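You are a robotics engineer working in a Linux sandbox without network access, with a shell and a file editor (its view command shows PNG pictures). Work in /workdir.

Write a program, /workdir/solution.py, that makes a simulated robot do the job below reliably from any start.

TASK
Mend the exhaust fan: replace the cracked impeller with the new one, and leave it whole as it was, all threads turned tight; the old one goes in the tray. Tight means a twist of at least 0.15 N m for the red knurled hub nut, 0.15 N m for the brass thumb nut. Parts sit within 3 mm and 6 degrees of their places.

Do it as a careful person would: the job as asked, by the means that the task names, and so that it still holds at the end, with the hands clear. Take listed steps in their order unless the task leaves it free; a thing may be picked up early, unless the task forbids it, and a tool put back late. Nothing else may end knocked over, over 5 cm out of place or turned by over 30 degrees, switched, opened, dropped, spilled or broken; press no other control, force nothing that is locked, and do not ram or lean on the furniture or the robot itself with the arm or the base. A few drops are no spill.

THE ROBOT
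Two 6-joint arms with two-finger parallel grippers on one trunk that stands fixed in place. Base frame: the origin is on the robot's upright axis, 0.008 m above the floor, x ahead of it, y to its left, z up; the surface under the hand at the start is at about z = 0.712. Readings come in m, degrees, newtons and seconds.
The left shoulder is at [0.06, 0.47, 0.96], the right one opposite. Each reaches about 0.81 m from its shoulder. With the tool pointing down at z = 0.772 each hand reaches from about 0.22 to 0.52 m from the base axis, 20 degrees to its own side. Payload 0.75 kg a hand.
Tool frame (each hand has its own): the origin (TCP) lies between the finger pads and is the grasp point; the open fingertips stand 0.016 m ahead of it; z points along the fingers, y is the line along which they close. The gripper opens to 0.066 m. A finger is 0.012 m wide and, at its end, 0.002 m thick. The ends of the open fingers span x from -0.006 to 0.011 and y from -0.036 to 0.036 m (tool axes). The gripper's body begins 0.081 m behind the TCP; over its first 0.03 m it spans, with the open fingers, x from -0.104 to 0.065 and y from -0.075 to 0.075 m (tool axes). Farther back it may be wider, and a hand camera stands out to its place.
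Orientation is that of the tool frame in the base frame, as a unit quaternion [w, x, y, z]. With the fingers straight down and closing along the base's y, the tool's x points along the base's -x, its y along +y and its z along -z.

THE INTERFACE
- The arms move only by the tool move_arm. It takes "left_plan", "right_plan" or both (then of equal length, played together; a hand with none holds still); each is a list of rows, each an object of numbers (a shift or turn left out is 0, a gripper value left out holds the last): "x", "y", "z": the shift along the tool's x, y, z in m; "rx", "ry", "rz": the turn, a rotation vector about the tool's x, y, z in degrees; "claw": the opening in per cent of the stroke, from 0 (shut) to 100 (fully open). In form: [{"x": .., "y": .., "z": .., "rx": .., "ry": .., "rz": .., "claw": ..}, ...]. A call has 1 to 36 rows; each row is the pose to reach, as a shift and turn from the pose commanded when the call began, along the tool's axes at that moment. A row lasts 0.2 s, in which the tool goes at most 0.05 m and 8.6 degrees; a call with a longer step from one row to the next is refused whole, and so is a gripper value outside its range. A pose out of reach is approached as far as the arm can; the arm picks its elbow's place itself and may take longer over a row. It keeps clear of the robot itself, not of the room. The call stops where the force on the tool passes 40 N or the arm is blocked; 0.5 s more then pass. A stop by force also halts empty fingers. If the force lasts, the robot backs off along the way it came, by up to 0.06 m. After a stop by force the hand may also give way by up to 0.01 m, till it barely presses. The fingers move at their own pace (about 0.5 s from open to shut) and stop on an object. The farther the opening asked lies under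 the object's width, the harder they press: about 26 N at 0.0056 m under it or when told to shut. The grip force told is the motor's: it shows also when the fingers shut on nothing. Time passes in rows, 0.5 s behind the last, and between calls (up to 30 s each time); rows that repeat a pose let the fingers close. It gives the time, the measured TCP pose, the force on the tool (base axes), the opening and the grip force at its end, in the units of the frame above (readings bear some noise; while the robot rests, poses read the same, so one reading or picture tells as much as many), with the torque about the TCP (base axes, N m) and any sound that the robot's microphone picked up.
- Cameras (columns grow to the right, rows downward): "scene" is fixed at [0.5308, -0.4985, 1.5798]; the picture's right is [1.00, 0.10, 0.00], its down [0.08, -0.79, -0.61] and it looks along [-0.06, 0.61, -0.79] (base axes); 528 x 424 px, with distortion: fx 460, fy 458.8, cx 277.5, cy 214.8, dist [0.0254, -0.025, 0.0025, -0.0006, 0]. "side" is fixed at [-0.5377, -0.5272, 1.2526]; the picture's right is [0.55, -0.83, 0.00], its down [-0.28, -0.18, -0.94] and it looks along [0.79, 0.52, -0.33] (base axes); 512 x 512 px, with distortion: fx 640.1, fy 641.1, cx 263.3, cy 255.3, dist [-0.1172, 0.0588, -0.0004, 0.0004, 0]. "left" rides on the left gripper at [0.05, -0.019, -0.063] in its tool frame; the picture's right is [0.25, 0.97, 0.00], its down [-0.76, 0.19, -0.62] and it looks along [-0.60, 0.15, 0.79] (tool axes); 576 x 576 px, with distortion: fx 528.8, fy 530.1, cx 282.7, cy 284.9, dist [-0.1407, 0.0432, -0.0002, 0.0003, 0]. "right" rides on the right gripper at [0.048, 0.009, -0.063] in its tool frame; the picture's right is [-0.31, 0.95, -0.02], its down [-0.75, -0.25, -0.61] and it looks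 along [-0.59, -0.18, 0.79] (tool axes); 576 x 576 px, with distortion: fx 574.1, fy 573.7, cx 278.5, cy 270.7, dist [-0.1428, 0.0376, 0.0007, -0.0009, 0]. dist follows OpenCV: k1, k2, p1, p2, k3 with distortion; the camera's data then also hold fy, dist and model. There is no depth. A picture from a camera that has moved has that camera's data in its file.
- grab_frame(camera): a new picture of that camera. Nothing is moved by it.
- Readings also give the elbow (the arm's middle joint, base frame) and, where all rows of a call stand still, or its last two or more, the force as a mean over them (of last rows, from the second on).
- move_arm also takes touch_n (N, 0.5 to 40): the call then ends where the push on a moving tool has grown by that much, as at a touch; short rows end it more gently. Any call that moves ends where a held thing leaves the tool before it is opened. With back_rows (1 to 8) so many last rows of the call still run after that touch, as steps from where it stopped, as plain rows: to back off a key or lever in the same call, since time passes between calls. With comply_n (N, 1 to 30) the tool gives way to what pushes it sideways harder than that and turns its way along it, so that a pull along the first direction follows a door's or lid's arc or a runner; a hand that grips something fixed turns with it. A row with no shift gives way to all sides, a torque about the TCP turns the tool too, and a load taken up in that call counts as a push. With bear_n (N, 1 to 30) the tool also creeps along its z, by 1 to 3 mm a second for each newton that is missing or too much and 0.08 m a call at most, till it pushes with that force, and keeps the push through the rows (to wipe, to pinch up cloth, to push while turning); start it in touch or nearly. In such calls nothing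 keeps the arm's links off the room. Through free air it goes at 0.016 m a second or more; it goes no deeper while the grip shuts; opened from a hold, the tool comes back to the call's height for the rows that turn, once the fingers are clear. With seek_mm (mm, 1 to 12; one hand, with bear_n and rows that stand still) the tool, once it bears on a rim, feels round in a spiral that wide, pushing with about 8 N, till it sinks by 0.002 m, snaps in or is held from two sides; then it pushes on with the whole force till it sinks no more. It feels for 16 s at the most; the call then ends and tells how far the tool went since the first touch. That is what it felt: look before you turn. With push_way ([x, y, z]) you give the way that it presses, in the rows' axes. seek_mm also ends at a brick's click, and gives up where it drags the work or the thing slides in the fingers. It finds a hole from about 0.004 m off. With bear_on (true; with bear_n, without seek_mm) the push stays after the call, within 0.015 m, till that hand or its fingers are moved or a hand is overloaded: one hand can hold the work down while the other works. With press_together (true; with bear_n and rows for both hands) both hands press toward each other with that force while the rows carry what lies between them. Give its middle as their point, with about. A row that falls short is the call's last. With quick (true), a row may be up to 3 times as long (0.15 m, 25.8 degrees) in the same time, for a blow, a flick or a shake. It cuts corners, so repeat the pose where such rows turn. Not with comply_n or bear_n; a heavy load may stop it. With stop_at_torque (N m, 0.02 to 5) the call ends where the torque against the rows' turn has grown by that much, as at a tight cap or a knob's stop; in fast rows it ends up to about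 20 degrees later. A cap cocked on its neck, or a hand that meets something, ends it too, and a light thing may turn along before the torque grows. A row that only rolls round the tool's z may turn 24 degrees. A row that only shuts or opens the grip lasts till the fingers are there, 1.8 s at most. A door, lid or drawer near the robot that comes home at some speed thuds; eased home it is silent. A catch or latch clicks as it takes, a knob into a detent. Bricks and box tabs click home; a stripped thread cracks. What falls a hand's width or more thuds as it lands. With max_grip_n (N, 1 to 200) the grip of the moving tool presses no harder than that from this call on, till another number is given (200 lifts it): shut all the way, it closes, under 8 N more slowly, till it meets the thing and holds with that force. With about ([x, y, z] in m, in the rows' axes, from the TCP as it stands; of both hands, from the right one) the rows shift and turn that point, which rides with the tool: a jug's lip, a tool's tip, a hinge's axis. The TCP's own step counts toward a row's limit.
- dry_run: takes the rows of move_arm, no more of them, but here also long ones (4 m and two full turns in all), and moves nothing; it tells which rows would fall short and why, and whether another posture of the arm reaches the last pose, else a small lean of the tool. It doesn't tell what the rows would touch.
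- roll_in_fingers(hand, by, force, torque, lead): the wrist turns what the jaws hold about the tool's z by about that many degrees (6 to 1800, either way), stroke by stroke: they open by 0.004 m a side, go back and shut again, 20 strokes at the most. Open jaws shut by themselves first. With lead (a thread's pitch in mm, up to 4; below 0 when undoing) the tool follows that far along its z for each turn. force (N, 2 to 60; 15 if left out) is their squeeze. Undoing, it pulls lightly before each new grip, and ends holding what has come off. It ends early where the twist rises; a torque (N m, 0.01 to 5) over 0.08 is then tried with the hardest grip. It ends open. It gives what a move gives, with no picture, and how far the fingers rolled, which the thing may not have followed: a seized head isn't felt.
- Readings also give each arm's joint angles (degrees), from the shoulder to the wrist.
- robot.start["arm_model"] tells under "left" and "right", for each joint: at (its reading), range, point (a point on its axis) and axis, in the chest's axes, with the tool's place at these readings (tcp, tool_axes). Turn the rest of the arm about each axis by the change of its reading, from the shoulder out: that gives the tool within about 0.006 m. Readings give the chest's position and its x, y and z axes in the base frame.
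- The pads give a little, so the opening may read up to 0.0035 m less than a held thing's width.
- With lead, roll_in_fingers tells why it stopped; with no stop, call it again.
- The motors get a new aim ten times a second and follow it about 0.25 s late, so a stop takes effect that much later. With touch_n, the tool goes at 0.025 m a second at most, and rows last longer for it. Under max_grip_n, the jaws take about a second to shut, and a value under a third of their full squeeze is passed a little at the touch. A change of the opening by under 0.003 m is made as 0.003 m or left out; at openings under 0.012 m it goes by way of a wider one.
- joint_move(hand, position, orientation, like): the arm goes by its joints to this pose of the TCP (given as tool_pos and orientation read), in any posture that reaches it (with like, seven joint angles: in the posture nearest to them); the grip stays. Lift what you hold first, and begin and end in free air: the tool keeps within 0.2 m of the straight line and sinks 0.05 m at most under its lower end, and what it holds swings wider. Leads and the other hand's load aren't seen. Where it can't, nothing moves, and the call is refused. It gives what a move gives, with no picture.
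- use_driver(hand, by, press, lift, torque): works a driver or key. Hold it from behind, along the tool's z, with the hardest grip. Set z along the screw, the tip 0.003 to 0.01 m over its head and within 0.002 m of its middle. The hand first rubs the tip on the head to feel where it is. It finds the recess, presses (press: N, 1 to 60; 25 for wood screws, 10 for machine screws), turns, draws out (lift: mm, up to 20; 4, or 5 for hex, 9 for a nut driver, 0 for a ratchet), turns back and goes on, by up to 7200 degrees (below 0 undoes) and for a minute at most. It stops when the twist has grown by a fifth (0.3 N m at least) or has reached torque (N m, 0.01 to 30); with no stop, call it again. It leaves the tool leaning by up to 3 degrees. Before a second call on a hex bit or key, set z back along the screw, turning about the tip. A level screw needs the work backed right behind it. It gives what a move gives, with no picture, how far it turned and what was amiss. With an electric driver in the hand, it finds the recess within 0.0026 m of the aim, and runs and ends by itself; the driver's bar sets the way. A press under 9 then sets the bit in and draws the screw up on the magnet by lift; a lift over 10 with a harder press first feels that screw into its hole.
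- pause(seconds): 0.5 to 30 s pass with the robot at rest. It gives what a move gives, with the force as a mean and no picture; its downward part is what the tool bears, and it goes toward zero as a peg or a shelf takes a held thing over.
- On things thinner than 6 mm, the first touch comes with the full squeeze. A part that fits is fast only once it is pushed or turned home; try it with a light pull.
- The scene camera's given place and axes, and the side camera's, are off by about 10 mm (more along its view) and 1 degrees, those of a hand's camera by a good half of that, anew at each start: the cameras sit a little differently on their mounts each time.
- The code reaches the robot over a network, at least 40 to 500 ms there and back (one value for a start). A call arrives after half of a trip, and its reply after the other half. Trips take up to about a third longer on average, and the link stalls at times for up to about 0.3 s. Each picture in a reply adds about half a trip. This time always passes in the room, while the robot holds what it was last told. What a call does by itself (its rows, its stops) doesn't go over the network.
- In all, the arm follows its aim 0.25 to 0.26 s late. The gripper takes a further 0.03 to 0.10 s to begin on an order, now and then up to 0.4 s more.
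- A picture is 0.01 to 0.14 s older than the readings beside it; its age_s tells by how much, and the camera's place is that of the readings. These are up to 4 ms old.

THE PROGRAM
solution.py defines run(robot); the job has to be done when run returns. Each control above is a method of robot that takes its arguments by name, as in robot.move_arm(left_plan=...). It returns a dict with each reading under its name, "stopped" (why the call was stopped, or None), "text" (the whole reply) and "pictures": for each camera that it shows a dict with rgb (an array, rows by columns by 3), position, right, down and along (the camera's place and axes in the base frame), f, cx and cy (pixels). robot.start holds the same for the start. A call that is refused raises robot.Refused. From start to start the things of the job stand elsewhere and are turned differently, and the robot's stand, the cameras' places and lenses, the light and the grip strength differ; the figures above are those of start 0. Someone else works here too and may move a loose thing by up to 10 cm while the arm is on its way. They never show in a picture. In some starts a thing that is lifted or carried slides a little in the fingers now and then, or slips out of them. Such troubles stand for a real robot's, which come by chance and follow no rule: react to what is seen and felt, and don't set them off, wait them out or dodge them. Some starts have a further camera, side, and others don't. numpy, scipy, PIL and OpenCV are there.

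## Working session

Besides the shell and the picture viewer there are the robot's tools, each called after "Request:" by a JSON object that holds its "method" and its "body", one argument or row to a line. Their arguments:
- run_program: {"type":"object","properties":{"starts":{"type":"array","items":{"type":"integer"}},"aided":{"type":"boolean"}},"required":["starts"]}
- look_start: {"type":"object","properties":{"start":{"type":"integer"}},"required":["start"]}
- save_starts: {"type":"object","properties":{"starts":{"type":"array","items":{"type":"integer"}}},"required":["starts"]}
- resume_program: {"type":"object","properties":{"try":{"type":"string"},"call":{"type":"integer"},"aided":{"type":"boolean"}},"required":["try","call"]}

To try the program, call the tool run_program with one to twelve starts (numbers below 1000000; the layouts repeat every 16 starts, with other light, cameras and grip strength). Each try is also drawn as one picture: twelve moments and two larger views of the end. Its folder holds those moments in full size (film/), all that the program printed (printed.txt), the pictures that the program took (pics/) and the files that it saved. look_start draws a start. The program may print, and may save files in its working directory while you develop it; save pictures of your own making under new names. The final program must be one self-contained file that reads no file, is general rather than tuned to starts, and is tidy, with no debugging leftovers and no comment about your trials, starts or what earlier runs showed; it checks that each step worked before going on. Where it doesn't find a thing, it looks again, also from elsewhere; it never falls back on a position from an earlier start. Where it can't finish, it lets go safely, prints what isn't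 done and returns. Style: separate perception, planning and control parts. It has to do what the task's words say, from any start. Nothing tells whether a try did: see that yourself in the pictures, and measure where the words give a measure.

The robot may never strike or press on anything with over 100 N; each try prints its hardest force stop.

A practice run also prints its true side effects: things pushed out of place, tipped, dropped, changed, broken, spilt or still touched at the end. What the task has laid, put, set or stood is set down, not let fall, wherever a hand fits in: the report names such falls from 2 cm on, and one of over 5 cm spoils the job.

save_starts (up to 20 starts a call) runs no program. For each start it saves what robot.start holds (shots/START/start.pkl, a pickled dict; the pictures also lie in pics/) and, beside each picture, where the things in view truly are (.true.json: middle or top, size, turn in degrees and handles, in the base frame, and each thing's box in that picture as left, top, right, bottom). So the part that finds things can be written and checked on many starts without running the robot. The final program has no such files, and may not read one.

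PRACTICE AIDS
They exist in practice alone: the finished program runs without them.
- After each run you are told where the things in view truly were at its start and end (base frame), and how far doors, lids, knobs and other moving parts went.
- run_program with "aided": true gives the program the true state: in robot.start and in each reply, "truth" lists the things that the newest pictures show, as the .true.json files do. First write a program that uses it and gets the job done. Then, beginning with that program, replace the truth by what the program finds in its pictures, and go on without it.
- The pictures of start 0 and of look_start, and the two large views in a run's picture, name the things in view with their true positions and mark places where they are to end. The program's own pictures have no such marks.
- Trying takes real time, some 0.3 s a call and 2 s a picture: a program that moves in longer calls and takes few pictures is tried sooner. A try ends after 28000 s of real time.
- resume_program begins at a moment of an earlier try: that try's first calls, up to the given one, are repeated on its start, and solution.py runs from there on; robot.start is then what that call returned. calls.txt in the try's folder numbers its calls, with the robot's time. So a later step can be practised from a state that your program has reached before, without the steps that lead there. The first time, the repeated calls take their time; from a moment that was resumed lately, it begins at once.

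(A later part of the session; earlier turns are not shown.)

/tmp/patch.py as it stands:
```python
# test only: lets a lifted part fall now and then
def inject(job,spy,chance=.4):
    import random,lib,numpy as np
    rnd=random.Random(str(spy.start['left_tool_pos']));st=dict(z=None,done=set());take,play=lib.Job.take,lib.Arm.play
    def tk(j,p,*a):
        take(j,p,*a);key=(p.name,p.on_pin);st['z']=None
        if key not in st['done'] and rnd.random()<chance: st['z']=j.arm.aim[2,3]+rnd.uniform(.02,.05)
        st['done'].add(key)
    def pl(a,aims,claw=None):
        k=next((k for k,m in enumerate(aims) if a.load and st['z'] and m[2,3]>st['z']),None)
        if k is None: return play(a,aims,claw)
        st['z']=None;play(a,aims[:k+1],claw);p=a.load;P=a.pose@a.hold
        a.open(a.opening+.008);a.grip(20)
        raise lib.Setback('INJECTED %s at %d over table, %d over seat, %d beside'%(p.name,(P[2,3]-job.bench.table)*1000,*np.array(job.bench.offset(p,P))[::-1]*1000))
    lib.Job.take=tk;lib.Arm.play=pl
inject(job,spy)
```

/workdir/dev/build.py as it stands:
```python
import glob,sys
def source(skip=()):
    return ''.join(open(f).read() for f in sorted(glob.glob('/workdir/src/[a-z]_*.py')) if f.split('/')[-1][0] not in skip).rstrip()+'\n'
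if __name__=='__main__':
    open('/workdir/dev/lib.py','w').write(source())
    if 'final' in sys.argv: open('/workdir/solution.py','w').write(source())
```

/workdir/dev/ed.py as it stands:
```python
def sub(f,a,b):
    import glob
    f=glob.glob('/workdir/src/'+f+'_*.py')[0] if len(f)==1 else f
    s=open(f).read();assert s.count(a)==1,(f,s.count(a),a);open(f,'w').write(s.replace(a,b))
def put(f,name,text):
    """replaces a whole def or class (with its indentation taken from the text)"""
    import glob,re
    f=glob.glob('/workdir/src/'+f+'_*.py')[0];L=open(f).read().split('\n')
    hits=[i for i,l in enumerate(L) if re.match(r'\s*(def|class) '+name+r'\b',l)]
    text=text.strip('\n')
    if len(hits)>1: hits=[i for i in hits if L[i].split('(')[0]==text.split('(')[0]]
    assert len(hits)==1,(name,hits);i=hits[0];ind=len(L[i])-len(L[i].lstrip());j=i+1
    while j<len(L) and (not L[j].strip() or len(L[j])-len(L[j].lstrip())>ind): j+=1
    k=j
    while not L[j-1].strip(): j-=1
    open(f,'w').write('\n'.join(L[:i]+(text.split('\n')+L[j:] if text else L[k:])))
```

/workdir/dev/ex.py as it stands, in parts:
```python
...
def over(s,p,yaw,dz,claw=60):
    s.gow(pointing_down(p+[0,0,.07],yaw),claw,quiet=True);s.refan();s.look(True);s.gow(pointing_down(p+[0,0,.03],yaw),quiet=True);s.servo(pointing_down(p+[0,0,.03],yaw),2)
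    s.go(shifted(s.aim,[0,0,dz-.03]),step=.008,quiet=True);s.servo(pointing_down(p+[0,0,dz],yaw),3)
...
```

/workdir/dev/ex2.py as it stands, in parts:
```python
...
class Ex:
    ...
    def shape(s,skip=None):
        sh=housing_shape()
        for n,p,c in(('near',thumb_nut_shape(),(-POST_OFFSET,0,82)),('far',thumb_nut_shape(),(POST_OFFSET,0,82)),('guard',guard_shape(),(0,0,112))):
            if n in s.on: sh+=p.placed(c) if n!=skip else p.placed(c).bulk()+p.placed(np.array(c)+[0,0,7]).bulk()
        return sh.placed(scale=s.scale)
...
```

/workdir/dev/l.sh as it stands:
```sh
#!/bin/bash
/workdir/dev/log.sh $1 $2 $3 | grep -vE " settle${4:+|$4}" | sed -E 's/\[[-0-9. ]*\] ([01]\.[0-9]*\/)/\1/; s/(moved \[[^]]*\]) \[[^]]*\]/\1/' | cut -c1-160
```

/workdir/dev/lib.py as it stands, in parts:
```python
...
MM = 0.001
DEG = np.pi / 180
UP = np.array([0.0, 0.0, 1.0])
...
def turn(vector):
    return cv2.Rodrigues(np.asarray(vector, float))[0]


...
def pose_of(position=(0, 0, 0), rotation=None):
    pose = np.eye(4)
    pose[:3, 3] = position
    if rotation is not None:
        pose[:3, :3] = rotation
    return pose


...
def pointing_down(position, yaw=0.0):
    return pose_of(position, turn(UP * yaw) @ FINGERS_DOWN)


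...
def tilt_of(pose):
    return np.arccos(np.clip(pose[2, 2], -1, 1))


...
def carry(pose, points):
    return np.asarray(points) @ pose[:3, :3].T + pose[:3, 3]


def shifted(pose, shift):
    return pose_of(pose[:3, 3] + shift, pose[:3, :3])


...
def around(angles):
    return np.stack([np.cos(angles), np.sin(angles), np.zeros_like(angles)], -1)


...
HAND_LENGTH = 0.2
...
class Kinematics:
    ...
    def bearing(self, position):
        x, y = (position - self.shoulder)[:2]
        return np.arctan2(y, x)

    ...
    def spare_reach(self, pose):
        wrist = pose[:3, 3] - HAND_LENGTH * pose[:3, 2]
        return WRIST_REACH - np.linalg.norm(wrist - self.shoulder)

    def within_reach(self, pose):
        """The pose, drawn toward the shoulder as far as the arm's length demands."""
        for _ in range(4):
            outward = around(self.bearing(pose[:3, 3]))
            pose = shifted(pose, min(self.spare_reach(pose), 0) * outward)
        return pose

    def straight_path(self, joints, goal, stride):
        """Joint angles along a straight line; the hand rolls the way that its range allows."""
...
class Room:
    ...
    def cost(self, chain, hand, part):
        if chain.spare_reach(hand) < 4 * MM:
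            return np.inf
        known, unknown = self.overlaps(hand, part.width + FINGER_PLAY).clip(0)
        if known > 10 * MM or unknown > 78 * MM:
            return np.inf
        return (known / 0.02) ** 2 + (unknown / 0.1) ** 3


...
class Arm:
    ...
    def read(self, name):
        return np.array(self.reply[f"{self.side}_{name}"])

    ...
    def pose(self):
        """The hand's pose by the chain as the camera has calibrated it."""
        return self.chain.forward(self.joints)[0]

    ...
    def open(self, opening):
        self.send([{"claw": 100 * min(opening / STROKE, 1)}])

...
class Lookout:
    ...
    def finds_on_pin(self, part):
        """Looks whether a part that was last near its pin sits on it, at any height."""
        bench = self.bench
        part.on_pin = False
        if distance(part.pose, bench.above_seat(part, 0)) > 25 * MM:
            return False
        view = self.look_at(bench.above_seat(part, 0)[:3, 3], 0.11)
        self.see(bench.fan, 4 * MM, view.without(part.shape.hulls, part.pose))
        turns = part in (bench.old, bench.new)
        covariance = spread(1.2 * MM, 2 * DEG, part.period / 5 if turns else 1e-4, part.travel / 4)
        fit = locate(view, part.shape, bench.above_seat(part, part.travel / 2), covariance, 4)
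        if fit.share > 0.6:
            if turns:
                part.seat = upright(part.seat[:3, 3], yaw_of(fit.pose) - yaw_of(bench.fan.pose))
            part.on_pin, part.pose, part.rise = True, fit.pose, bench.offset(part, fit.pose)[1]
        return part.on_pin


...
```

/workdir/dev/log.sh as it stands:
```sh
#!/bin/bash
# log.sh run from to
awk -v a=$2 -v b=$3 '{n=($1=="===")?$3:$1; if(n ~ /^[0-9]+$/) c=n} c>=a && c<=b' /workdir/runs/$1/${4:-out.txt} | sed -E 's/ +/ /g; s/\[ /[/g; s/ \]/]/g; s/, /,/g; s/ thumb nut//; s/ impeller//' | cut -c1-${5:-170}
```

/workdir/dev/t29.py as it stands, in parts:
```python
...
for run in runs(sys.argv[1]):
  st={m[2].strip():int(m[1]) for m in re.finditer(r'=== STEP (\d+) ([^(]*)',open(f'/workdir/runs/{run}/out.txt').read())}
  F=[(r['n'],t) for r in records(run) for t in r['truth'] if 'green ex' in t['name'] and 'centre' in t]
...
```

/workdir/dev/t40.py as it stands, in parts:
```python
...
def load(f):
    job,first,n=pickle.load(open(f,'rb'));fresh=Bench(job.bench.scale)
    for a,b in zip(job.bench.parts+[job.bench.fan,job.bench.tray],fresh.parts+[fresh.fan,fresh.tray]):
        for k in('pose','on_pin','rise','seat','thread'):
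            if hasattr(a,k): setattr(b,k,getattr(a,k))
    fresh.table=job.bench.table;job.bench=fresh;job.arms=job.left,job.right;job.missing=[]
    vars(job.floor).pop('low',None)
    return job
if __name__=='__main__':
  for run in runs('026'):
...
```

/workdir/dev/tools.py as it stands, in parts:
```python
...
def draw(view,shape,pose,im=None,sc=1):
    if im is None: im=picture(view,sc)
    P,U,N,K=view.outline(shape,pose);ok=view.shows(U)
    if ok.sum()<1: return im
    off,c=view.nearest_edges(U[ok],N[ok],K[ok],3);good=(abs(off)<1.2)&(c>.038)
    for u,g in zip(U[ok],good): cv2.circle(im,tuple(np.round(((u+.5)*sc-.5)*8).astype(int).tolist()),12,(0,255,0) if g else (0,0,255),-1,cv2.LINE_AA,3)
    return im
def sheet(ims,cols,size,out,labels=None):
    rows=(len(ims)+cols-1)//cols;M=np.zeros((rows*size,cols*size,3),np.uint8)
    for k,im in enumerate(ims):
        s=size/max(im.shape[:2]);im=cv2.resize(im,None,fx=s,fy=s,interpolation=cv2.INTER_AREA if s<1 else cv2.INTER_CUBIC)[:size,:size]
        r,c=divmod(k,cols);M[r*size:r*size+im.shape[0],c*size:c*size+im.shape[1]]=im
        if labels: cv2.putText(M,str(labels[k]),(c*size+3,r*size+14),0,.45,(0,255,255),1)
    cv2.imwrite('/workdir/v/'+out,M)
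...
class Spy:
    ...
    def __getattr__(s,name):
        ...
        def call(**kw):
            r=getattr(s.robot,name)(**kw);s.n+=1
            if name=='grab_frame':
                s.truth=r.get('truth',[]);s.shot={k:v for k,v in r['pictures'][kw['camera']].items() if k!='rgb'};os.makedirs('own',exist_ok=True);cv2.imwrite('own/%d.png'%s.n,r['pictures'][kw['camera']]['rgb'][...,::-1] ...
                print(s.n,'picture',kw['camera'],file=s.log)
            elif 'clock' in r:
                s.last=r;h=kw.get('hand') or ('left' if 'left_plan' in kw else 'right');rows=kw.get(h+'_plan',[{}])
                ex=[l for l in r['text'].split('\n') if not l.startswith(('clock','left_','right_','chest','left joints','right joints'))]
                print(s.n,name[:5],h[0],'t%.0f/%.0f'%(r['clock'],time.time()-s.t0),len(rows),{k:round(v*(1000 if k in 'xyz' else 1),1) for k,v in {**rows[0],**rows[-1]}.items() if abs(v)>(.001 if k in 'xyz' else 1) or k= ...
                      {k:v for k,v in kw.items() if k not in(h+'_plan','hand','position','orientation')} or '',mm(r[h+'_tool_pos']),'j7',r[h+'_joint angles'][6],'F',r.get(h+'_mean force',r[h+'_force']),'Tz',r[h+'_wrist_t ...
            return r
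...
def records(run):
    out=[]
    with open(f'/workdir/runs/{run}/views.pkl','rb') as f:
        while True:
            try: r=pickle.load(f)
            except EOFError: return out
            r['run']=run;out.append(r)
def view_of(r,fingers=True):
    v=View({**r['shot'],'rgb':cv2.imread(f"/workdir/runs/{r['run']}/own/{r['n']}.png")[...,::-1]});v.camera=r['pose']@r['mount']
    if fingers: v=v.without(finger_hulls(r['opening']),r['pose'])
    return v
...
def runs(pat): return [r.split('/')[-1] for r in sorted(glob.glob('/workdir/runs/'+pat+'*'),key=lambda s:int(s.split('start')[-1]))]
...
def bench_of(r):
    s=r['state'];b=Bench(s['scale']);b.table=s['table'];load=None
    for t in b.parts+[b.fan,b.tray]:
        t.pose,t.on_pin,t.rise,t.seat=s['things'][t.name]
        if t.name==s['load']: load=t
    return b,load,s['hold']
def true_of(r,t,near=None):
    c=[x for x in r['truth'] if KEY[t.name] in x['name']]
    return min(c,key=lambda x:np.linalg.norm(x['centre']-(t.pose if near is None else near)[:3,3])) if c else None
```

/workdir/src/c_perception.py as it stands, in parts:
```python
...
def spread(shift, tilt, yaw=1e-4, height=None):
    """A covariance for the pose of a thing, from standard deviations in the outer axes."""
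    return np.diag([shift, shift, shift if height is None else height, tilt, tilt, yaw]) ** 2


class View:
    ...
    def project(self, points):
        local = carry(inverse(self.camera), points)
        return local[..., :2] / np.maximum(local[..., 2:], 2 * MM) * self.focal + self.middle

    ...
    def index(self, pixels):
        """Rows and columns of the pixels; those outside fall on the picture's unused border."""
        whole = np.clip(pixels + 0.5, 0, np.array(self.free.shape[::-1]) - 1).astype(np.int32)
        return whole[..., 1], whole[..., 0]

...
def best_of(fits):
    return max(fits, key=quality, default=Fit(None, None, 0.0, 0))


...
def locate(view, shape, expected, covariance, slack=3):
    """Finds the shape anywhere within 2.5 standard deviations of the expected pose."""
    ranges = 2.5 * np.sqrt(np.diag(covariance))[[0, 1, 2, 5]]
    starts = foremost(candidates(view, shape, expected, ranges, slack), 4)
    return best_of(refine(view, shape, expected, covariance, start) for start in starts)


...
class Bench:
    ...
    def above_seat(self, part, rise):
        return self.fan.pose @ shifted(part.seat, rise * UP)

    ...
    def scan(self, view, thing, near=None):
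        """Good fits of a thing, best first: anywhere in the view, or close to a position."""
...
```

View /workdir/v/a.png

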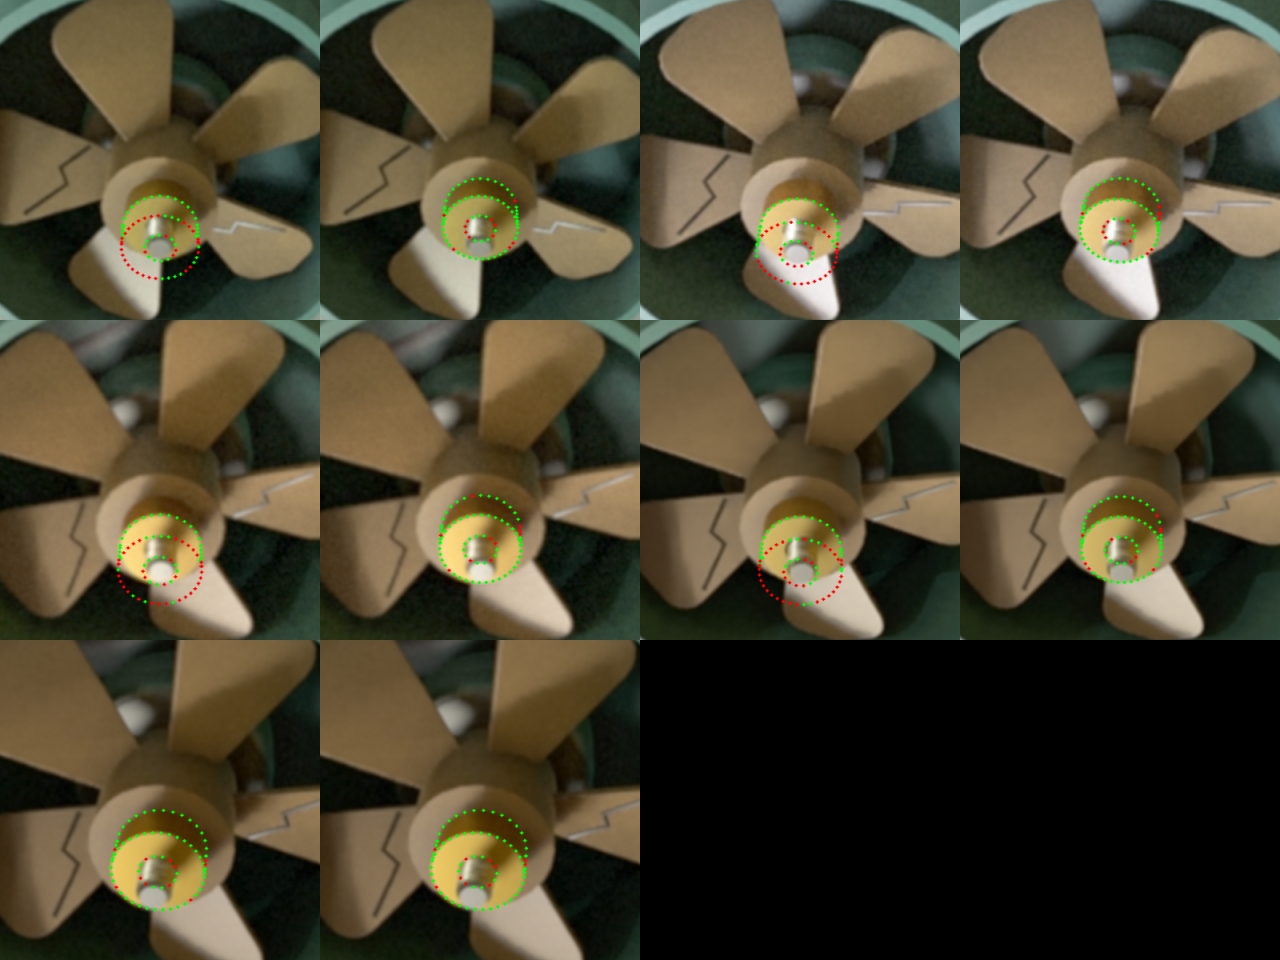

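```bash
cd /workdir && python - <<'E'
import sys;sys.path.insert(0,'dev')
from ed import *
sub('f','''        covariance = spread(1.2 * MM, 2 * DEG, part.period / 5 if turns else 1e-4, part.travel / 4)
        fit = locate(view, part.shape, bench.above_seat(part, part.travel / 2), covariance, 4)
''','''        covariance = spread(1.2 * MM, 2 * DEG, part.period / 5 if turns else 1e-4, part.travel / 10)
        fit = best_of(locate(view, part.shape, bench.above_seat(part, rise), covariance, 4)
                      for rise in np.linspace(0, part.travel, 6))
''')
E
python dev/build.py; dev/l.sh 033_start54 600 650; cat dev/t46.py
```

```text
600 held [-1.1 0.6 2.2] 0.86/155 w29.3 F[-1.9 2.4 14.1] T[353,308,785] y-42 t0
600 see fan [0.2 0.6 -0.] 0.81/61 T[352,308,725] y-87 t0
600 offset [1.1 -0.2] travel 15.3
600 let_go l
602 sits_home l guard
604 see guard [-0.2 -0.2 -0.1] 0.81/196 T[353,308,785] y-42 t0 rise -0.29
604 see fan [-0.2 -0.3 -0.3] 0.97/75 T[352,308,725] y-87 t0
=== STEP 605 fit the far (1767s)
605 grip far l None
606 grip far l [-72. -36.]
606 pick_up l far -72 -36
606 approach l far -72 -36
608 see far [1. -1.5 0.1] 0.84/76 T[337,203,725] y-178 t180
610 see far [-0.1 0.3 -0.6] 0.83/74 T[337,203,725] y-178 t180
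611 moved [3.7 -12.8 16.5] F [1.5 -8.1 18.4]
612 see far [0.3 -0.1 -0.2] 0.82/72 T[337,203,725] y-178 t180
612 take l far -72 -36
613 moved [2.3 -5. 10.3] F [1. -4.9 16.2]
614 moved [2.5 -4.7 10.2] F [-0.2 -4.1 22.1]
615 moved [2.5 -4.5 10.4] F [-4.6 0.5 21.2]
616 moved [2.6 -4.1 10.2] F [-2.8 -1.8 26.]
Setback: the fingers missed the far.
617 withdraw l
617 let_go l
621 moved [1.3 2.4 -11.2] F [0.7 -2. 0.7]
622 find l far
623 moved [-0.2 2.5 -7.2] F [-1.1 1.9 -1.]
624 scan far [341 211 745] t179 0.83/77 
625 moved [-3.7 5.6 -16.8] F [0.2 -0.1 -3.8]
626 scan far [339 212 742] t179 0.88/81 
626 grip far l None
627 grip far l [-73. -36.]
627 pick_up l far -73 -36
627 approach l far -73 -36
628 moved [-4.3 5.3 -16.6] F [-1.8 2. -2.6]
629 see far [2.3 -3.2 1.6] 0.83/75 
631 see far [0.2 0.5 -0.4] 0.85/75 
Setback: stopped in row 7 (left hand): the force on the tool passed its limit at 42 N (the readings are from after the stop); the commanded pose is now the meas
632 withdraw l
634 moved [2.6 -2.8 13.] F [-0.7 -0.3 0.6]
635 grip far l None
636 grip far l [-73. -36.]
636 pick_up l far -73 -36
636 approach l far -73 -36
637 moved [-4. 4.9 -11.6] F [-2.3 1.9 -0.9]
638 see far [-0.1 -0.3 0.3] 0.83/75 T[333,202,725] y174 t180
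640 see far [-0.2 0.3 -0.1] 0.88/77 T[333,202,725] y174 t180
641 moved [3.9 -5.1 10.7] F [1.4 -4.2 11.6]
642 see far [0.2 0.3 -0.2] 0.76/65 T[333,202,725] y174 t180
642 take l far -73 -36
643 moved [3.8 -5.1 10.7] F [-1.3 -1.4 18.8]
644 moved [3.8 -5. 10.7] F [-0.1 -2.7 22.1]
645 moved [3.8 -4.9 10.6] F [0.8 -4.6 27.8]
Setback: stopped in row 5 (left hand): the force on the tool passed its limit at 47 N (the readings are from after the stop); the commanded pose is now the meas
646 withdraw l
649 grip far l None
650 grip far l [-73. -36.]
650 pick_up l far -73 -36
650 approach l far -73 -36
from tools import *
S={}
for run in runs('028')+runs('032'):
    for r in records(run):
        if not r['state'] or r['state']['load']: continue
        b,_,_=bench_of(r)
        if r['pose'][2,3]-b.table<.065 or b.new.pose is None: continue
        v=None
        for t in(b.near_nut,b.far_nut,b.hub_nut,b.collar):
            if t.on_pin or t.pose[2,3]>b.table+.03: continue
            x=true_of(r,t)
            if not x or np.linalg.norm(x['centre'][:2]-t.pose[:2,3])>.035: continue
            c=np.array(x['centre']);l=carry(inverse(r['pose']@r['mount']),c)
            if l[2]<0 or abs(l[:2]/l[2]).max()>.5 or (r['opening']<.06 and r['n']%4): continue
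            v=v or view_of(r);w=v
            for o in b.parts+[b.fan]:
                if o is not t: w=w.without(o.shape.hulls,o.pose)
            if not w.shows(w.project(c+.012*around(np.arange(6.)))).all() or np.linalg.norm((c-v.camera[:3,3])[:2])>1.5*(v.camera[2,3]-c[2]): continue
            w=v
            for o in b.parts:
                if o is not t: w=w.without(o.shape.hulls,o.pose)
            P,E=patches(w,(1,-.7,-.3) if t is b.hub_nut else (.6,.4,-1),t.shape.radius,b.table+.009)
            hit=np.linalg.norm((P-c)[:,:2],axis=1)<.024
            S.setdefault(t.name.split()[-2:][0],[]).append((E[hit][0] if hit.any() else 0,hit.argmax() if hit.any() else 99,(~hit).sum(),E[~hit].max(initial=0),run[9:]+':%d'%r['n']))
for k,L in S.items():
    A=np.array([l[:4] for l in L],float);print(k,len(L));print(np.percentile(A,[0,5,25,50,75,95,100],axis=0).T.round(2));print([(round(float(l[0]),2),int(l[1]),l[4]) for l in sorted(L)[:6]])
```

```bash
cd /workdir && cat dev/mont.py; ls runs/033_start54/film | head -20; python - <<'E'
import sys;sys.path.insert(0,'dev')
from tools import *
r='/workdir/runs/033_start54/'
f=sorted(glob.glob(r+'film/*'))
sheet([cv2.imread(r+'own/%d.png'%n) for n in(608,612,626)]+[cv2.imread(x) for x in f[-3:]],3,430,'a.png')
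E
```

```text
import sys, cv2, numpy as np
out=sys.argv[1]; cols=int(sys.argv[2]); size=int(sys.argv[3]); files=sys.argv[4:]
ims=[]
for f in files:
    im=cv2.imread(f); h,w=im.shape[:2]; s=size/max(h,w)
    im=cv2.resize(im,(int(w*s),int(h*s)),interpolation=cv2.INTER_AREA if s<1 else cv2.INTER_CUBIC)
    ims.append((f,im))
H=max(i.shape[0] for _,i in ims)
rows=(len(ims)+cols-1)//cols
M=np.zeros((rows*H,cols*size,3),np.uint8)
for k,(f,im) in enumerate(ims):
    r,c=divmod(k,cols); M[r*H:r*H+im.shape[0],c*size:c*size+im.shape[1]]=im
    cv2.putText(M,'/'.join(f.split('/')[-3:]).replace('pics/','')[-34:-4],(c*size+3,r*H+14),0,0.45,(0,255,255),1)
cv2.imwrite(out,M)
00_0s.png
01_41s.png
02_102s.png
03_193s.png
04_275s.png
05_386s.png
06_475s.png
07_659s.png
08_905s.png
09_1124s.png
10_1316s.png
11_1518s.png
```

View /workdir/v/a.png

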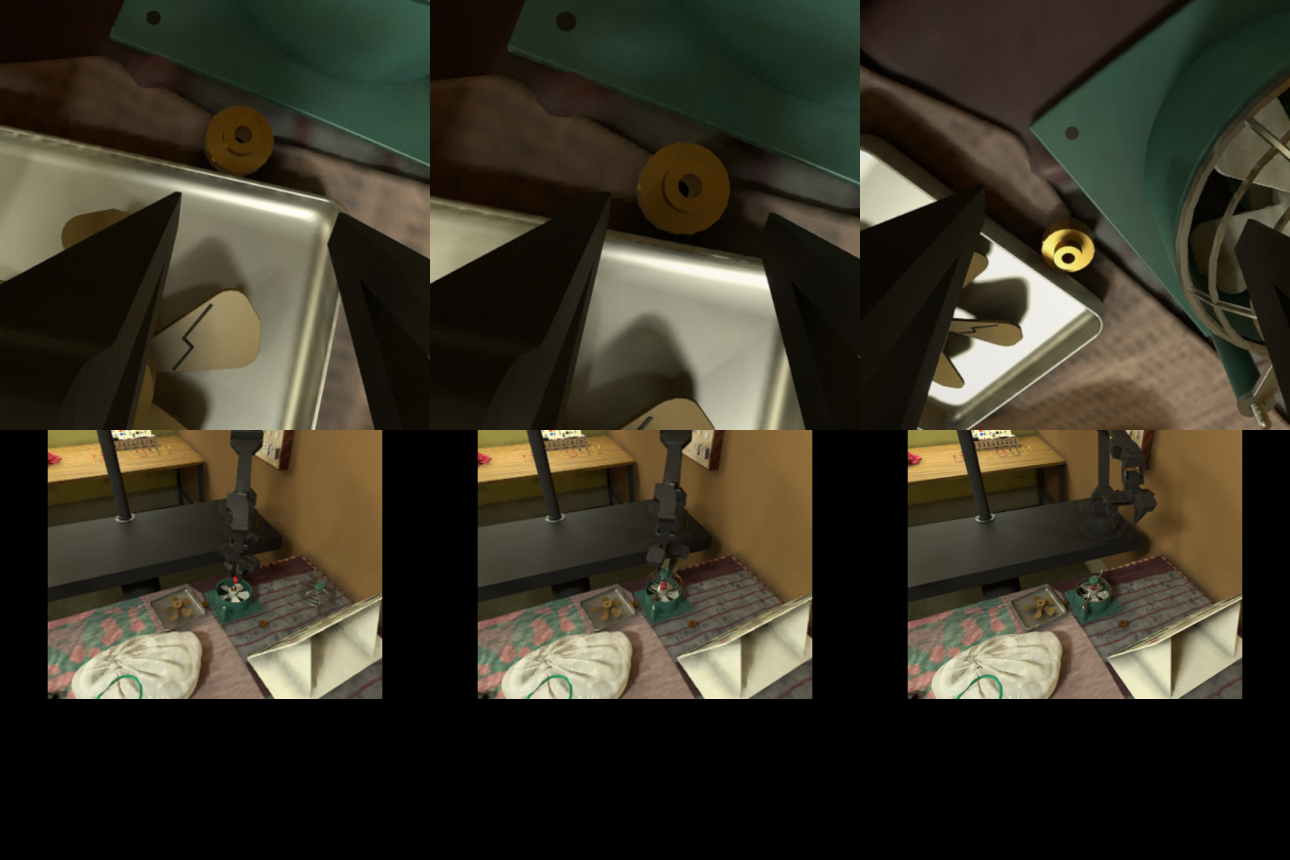

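```bash
cd /workdir && dev/l.sh 033_start60 423 452 | cut -c1-110 | awk '!(/no reach/ && c++>6)'; sed -n '436,452p' runs/033_start60/calls.txt | cut -c1-250 | sed -n '1,3p;14,17p'; grep "^45[01] " runs/033_start60/calls.log | cut -c1-900
```

```text
=== STEP 423 lay the cracked in the tray (1371s)
424 grip cracked l [10. 21.]
424 find l tray
426 scan tray [383 -97 716] t0 0.76/95 T[377,-100,712] y-104 t0
428 scan tray [383 -97 716] t0 0.77/97 T[377,-100,712] y-104 t0
428 pick_up l cracked 10 21
428 approach l cracked 10 21
430 see cracked [-0.3 -0.2 -0.1] 0.74/96 T[320,539,712] y-47 t0
432 see cracked [0.8 0.1 0.3] 0.70/88 T[320,539,712] y-47 t0
434 see cracked [0.3 -0. -0.1] 0.63/79 T[320,539,712] y-47 t0
434 take l cracked 10 21
436 set_down l [382.7 -97.2 719.7]
437 no reach [381.5 -95.4 754.3] -60
438 no reach [380.9 -94.4 755.] -60
439 no reach [379.7 -95.7 755.] -30
440 no reach [382.5 -93.9 755.] -90
441 no reach [379.7 -92.3 756.9] -60
442 no reach [377.7 -94.5 756.9] -30
443 no reach [382.6 -91.5 756.9] -90
Setback: the hand does not get there.
436 959.4 s move_arm
437 959.7 s dry_run
438 960.1 s dry_run
449 963.9 s dry_run
450 964.3 s dry_run
451 964.6 s dry_run
452 966.6 s move_arm
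```

```bash
cd /workdir && for d in runs/028_* runs/032_* runs/033_*; do awk -v d=${d##*/} '/ approach /{a=1;k=0} a&&/ see /{k++; if(k>=3)a=0} a&&k>=1&&/moved/{print d,k,$0}' $d/out.txt; done | cut -c1-110 | head -40
```

```text
032_start36 1 502    moved [-3.1  1.9 -7.1] [0.3 0.6 0.1] F [10.2 -2.7 -2.4]
033_start54 2 611    moved [  3.7 -12.8  16.5] [-1.8 -1.  -0.8] F [ 1.5 -8.1 18.4]
033_start54 2 634    moved [ 2.6 -2.8 13. ] [-1.3 -1.2  0.3] F [-0.7 -0.3  0.6]
033_start54 2 641    moved [ 3.9 -5.1 10.7] [-1.1 -0.7 -0.2] F [ 1.4 -4.2 11.6]
033_start54 1 653    moved [-1.8  2.2 -6.4] [0.5 0.2 0.3] F [-0.7  1.2  0.8]
033_start54 2 655    moved [  3.  -12.   16.9] [-2.2 -1.3 -0.5] F [-1.6 -5.9 22.9]
033_start54 1 664    moved [-0.4  3.8 -6.4] [0.6 0.2 0.2] F [-0.2  1.   1.8]
033_start54 2 666    moved [ 4.1 -3.7 10.8] [-1.2 -0.6 -0.4] F [ 0.   0.1 17.5]
033_start54 1 678    moved [-1.2  1.5 -6.6] [0.5 0.  0.3] F [ 2.3 -4.5  4.9]
033_start54 2 680    moved [  3.6 -12.4  16.4] [-2.1 -1.7 -0.4] F [-0.8 -6.1 24.4]
```

```bash
cd /workdir && python - <<'E'
import re
s=open('dev/tools.py').read()
s=s.replace("""            elif 'clock' in r:""","""            elif name=='dry_run':
                print(s.n,'dry',r['text'][:400].replace('\\n',' | '),file=s.log)
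            elif 'clock' in r:""")
open('dev/tools.py','w').write(s)
E
grep -E "^45[2-4] " runs/033_start60/calls.log | cut -c1-900; rm /tmp/patch.py; cat dev/wrapper.py; sed -i "s/go(robot.*)/go(robot,until='collar')/" solution.py; cat solution.py
```

```text
452 move_ l t967/1411 35 {'x': 67.4, 'y': -633.0, 'z': -66.3, 'rx': 9.5, 'ry': 50.4, 'rz': -81.9}  [316.1 544.9 779.9] j7 -119.7 F [2.6, 0.6, -1.6] Tz 0.0 w 30.8 17.5 ["left hand out of reach, approached as far as the arm can: row 2 (row 2: the arm can't take that pose from this posture; short by 0.004 m and 0.0 degrees)"]
453 joint l t968/1412 1 {}  [316.4 544.4 780. ] j7 -120.6 F [0.7, 1.1, -0.8] Tz -0.04 w 30.8 17.0 
454 move_ l t969/1414 13 {'x': -36.6, 'y': -6.6, 'z': -89.6, 'rx': 1.0}  [318.1 543.6 783.7] j7 -113.0 F [0.3, 2.2, -1.4] Tz -0.06 w 30.8 17.1 ["left hand out of reach, approached as far as the arm can: row 2 (row 2: the arm can't take that pose from this posture; short by 0.021 m and 0.0 degrees)"]
import sys; sys.path.insert(0,'/workdir/dev')
from hook import go
def run(robot): go(robot)
import sys; sys.path.insert(0,'/workdir/dev')
from hook import go
def run(robot): go(robot,until='collar')
```

```bash
cd /workdir/dev && cat > t50.py <<'E'
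from t40 import *
s=pickle.load(open('/workdir/shots/0/start.pkl','rb'))
print(np.array(s['arm_model']['left']['range']).T)
j=load(glob.glob('/workdir/runs/033_start60/state_423*')[0]);a=j.left;ch=a.nominal
print(a.senses, ch.shoulder)
for z in(.75,.78,.85,.92,1.0):
  for lean in(0,21,36):
    o=[]
    for r in(.17,.19,.21,.23):
        h=pointing_down((0,0,z),0)@pose_of(rotation=turn((0,-lean*DEG,0)));w=h[:3,3]-.2*h[:3,2];h=shifted(h,np.r_[ch.shoulder[:2]+(r,0)-w[:2],0])
        q=ch.straight_path(ch.home,h,.02)[-1];o.append((q[1:4]/DEG).round().astype(int))
    print(z,lean,*o)
R=records('033_start60');print([ (r['joints']/DEG).round() for r in R if r['n']==434])
E
python t50.py; grep -E "^45[2-6] " ../runs/033_start60/calls.txt
```

```text
[[-175. -104.    0.    2. -175. -105. -175.]
 [ 175.   70.    0.  178.  175.  126.  175.]]
[1. 1. 1. 1. 1. 1.] [0.06 0.47 0.96]
0.75 0 [ 10 159   0] [ 12 155   0] [ 13 151   0] [ 15 147   0]
0.75 21 [  15  158 -180] [ 16 154   0] [ 17 150   0] [  18  146 -180]
0.75 36 [  23  157 -180] [  24  153 -180] [  24  150 -180] [  25  146 -180]
0.78 0 [  0 158   0] [  3 154   0] [  5 150   0] [  8 146   0]
0.78 21 [  5 159   0] [  7 155   0] [  9 151  -2] [ 11 147   0]
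0.78 36 [  13  158 -180] [  14  154 -180] [  16  150 -180] [ 17 146   0]
0.85 0 [-19 154   0] [-15 151   0] [-11 147   0] [ -7 143   0]
0.85 21 [-16 155   0] [-12 152   0] [ -8 148   0] [ -5 144   0]
0.85 36 [ -9 157   0] [ -6 153   0] [ -3 149   0] [  0 145   0]
0.92 0 [-30 146   0] [-26 143   0] [-22 140   0] [-17 136   0]
0.92 21 [-29 148   0] [-24 145   0] [-20 141   0] [-16 138   0]
0.92 36 [-25 151   0] [-21 147   0] [-16 144   0] [-12 140   0]
1.0 0 [-36 133   0] [-32 131   0] [-27 128   0] [-23 125   0]
1.0 21 [-35 135   0] [-31 133   0] [-27 130   0] [-23 127   0]
1.0 36 [-34 140   0] [-30 137   0] [-25 134   0] [-21 131   0]
[array([ -19.,   17.,  153.,  165.,   11., -169.])]
452 966.6 s move_arm
453 967.7 s joint_move
454 968.9 s move_arm
455 970.0 s joint_move
456 971.2 s move_arm
```

```bash
cd /workdir && python - <<'E'
import sys;sys.path.insert(0,'dev')
from ed import *
sub('d','''    def within_reach(self, pose):''','''    def wrist_bend(self, pose):
        """How far the hand is bent down from the forearm; at 0 the wrist would flip over."""
        wrist = pose[:3, 3] - HAND_LENGTH * pose[:3, 2]
        length = np.linalg.norm(wrist - self.shoulder)
        forearm = np.arcsin(min(length / 0.6, 1)) + np.arcsin((wrist - self.shoulder)[2] / length)
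        return forearm - np.arctan2(pose[:3, 2] @ around(self.bearing(wrist)), -pose[2, 2])

    def within_reach(self, pose):''')
sub('d','''        if chain.spare_reach(hand) < 4 * MM:''','''        if chain.spare_reach(hand) < 4 * MM or chain.wrist_bend(hand) < 11 * DEG:''')
sub('d','(known / 0.02) ** 2','(known / 0.008) ** 2')
E
python dev/build.py; grep -h "scan collar" runs/033_start{48,53,60,61}/out.txt | cut -c1-90 | awk '{printf "%s %s %s %s %s %s %s | ",$1,$4,$5,$6,$7,$8,$9; if(NR%3==0)print ""}'
```

```text
350 [357 293 720] t92 0.80/61 T[482, | 359 [337 234 718] t99 0.72/55 T[482, | 363 [768 93 719] t88 0.71/54 T[482, | 
365 [789 78 720] t89 0.82/62 T[482, | 340 [469 352 723] t91 0.80/61 T[473, | 342 [470 334 724] t96 0.76/58 T[473, | 
511 [716 303 724] t86 0.77/56 T[437, | 513 [707 296 724] t93 0.75/57 T[437, | 350 [232 275 726] t89 0.75/57 T[381, | 
355 [291 337 726] t90 0.77/59 T[381, | 359 [617 234 725] t96 0.78/52 T[381, | 363 [628 243 726] t89 0.79/60 T[381, | 
367 [222 273 727] t89 0.82/62 T[381, | 369 [234 350 724] t91 0.78/59 T[381, | 335 [377 366 730] t89 0.88/67 T[447, | 
341 [668 344 731] t89 0.83/63 T[447, | 343 [658 342 730] t90 0.78/59 T[447, | 
```

```bash
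cd /workdir/dev && cat > t51.py <<'E'
from tools import *
ims=[]
for a in sys.argv[1:]:
    run,n,k=a.split(':');r=[r for r in records('033_start'+run) if r['n']==int(n)][0];b,_,_=bench_of(r);t=b.parts[int(k)];v=view_of(r)
    for f in b.scan(v,t)[:2]:
        u=v.project(f.pose[:3,3]).astype(int)+100;im=cv2.copyMakeBorder(draw(v,t.shape,f.pose),100,100,100,100,0);ims.append(im[u[1]-100:u[1]+100,u[0]-100:u[0]+100])
sheet(ims,6,210,'a.png')
E
python t51.py 48:350:4 48:365:4 53:340:4 53:342:4 53:513:4 60:369:4 60:363:4 61:335:4 61:343:4
```

```text
(no output)
```

View /workdir/v/a.png

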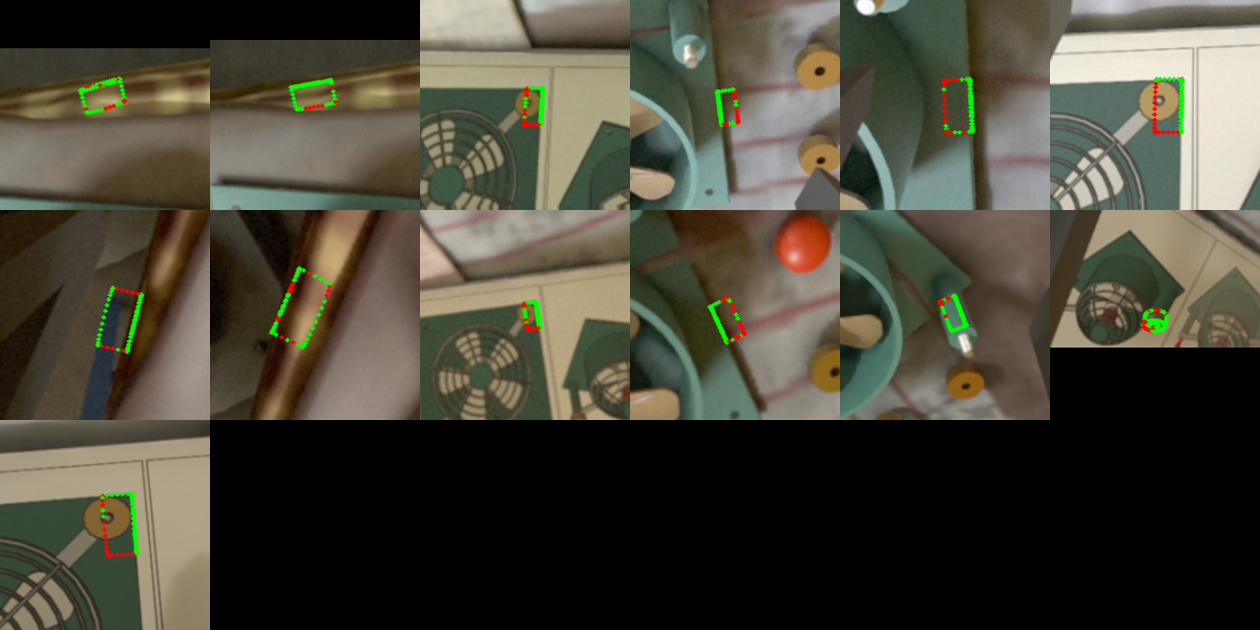

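```bash
cd /workdir/dev && cat > t52.py <<'E'
from tools import *
import re
from multiprocessing import Pool
def halo(view,shape,pose,tint):
    pixels=view.project(carry(pose,shape.corners));middle=(pixels.min(0)+pixels.max(0))/2
    rays=around(np.arange(24)*np.pi/12)[:,:2]
    support=((pixels-middle)@rays.T).max(0);radii=(support/np.maximum(rays@rays.T,1e-3)).min(1)
    tone=np.log(cv2.blur(view.rgb,(3,3))+25)@np.float32(tint)
    i,o=(np.mean([tone[view.index(middle+k*radii[:,None]*rays)] for k in ks],0) for ks in((.5,.6,.7,.8),(1.3,1.45,1.6)))
    return np.percentile(i-o,[15,25,50]).round(2),np.percentile(i,[25,50]).round(2)
def work(run):
    out=[];txt=open(f'/workdir/runs/{run}/out.txt').read();R={r['n']:r for r in records(run)}
    for n,name in re.findall(r'^(\d+) +scan (collar|hub nut|near thumb nut|far thumb nut)',txt,re.M):
        r=R[int(n)];b,_,_=bench_of(r);t=[p for p in b.parts if p.name==name][0];v=view_of(r)
        for f in b.scan(v,t):
            x=true_of(r,t,f.pose);ok=bool(x and np.linalg.norm(x['centre'][:2]-carry(f.pose,.007*UP)[:2])<.018)
            out.append((ok,name.split()[-2:][0],run[9:]+':'+n,round(tilt_of(f.pose)/DEG),round(f.share,2),*halo(v,t.shape,f.pose,t.tint)))
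    for n,name in re.findall(r'^(\d+) +see (collar|hub nut|near thumb nut|far thumb nut) .*t\d+$',txt,re.M)[::3]:
        ks=sorted(R);r=R[int(n)];b,_,_=bench_of(R[ks[min(ks.index(int(n))+1,len(ks)-1)]]);t=[p for p in b.parts if p.name==name][0]
        out.append((2,name.split()[-2:][0],run[9:]+':'+n,round(tilt_of(t.pose)/DEG),0,*halo(view_of(r),t.shape,t.pose,t.tint)))
    return out
if __name__=='__main__':
    O=sum(Pool(4).map(work,runs('032')+runs('033')),[]);pickle.dump(O,open('/tmp/halo.pkl','wb'))
    for name in('collar','hub','thumb'):
        for ok in(0,1,2):
            L=sorted([o for o in O if o[0]==ok and o[1]==name],key=lambda o:o[5][1],reverse=not ok);print(name,ok,len(L))
            for o in L[:5]: print('   ',*o[2:])
E
nproc; time python t52.py
```

```text
2
collar 0 32
    53:340 92 0.8 [0.08 0.13 0.17] [0.33 0.43]
    60:350 90 0.78 [0.03 0.11 0.19] [0.48 0.61]
    60:359 91 0.78 [0.   0.11 0.16] [0.32 0.48]
    61:335 1 0.74 [0.05 0.1  0.19] [0.34 0.44]
    60:350 90 0.75 [0.07 0.09 0.11] [0.36 0.62]
collar 1 9
    44:440 0 0.96 [0.46 0.49 0.56] [0.69 0.73]
    58:472 1 0.96 [0.46 0.49 0.5 ] [0.71 0.74]
    44:438 0 0.97 [0.49 0.51 0.56] [0.71 0.73]
    58:474 0 0.97 [0.48 0.53 0.61] [0.81 0.83]
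    57:456 0 0.93 [0.45 0.55 0.63] [0.7  0.76]
collar 2 41
    53:506 96 0 [-0.26 -0.21 -0.  ] [0.15 0.17]
    57:442 0 0 [-0.1  -0.07  0.06] [0.04 0.1 ]
    33:430 0 0 [0.37 0.4  0.65] [0.62 0.64]
    57:463 0 0 [0.32 0.46 0.63] [0.69 0.77]
    55:550 0 0 [0.43 0.47 0.54] [0.75 0.79]
hub 0 1
    63:673 81 0.82 [-0.3  -0.28 -0.23] [-0.16 -0.15]
hub 1 10
    42:457 0 0.94 [0.19 0.33 0.64] [0.99 1.05]
    42:459 0 0.88 [0.46 0.52 0.78] [0.91 1.01]
    50:673 1 0.96 [0.5  0.56 0.7 ] [0.93 0.97]
    50:671 1 0.98 [0.53 0.61 0.71] [0.93 0.99]
    55:592 0 0.9 [0.64 0.66 0.74] [0.89 0.93]
hub 2 24
    50:657 1 0 [-0.31 -0.23 -0.07] [0.09 0.14]
    63:661 0 0 [-0.15 -0.11 -0.02] [0.03 0.04]
    55:576 0 0 [-0.11 -0.08 -0.02] [0.07 0.07]
    42:464 0 0 [0.4  0.45 0.72] [0.89 0.98]
    50:680 0 0 [0.41 0.49 0.57] [0.73 0.93]
thumb 0 9
    54:626 179 0.88 [0.35 0.38 0.44] [0.61 0.67]
    54:624 180 0.83 [0.25 0.26 0.36] [0.52 0.64]
    41:722 98 0.71 [-0.03  0.01  0.33] [0.13 0.43]
    54:214 90 0.73 [0.01 0.01 0.01] [0.27 0.29]
    58:815 93 0.71 [-0.03  0.01  0.3 ] [0.38 0.68]
thumb 1 20
    41:722 90 0.99 [0.24 0.38 0.69] [0.46 0.68]
    54:214 180 0.88 [0.4  0.42 0.49] [0.71 0.73]
    57:645 46 0.96 [0.41 0.42 0.49] [0.72 0.73]
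    109:712 88 0.76 [0.29 0.43 0.77] [0.66 0.95]
    54:216 180 0.89 [0.43 0.44 0.49] [0.68 0.73]
thumb 2 80
    57:633 0 0 [-0.28 -0.2   0.1 ] [0.08 0.13]
    63:1000 0 0 [-0.28 -0.12  0.  ] [0.09 0.11]
    50:811 0 0 [-0.12 -0.09 -0.04] [0.18 0.19]
    41:712 0 0 [-0.08 -0.04 -0.01] [-0.03 -0.02]
    34:643 0 0 [-0.03 -0.    0.  ] [0.26 0.35]
real	0m17.592s
user	0m31.475s
sys	0m0.930s
```

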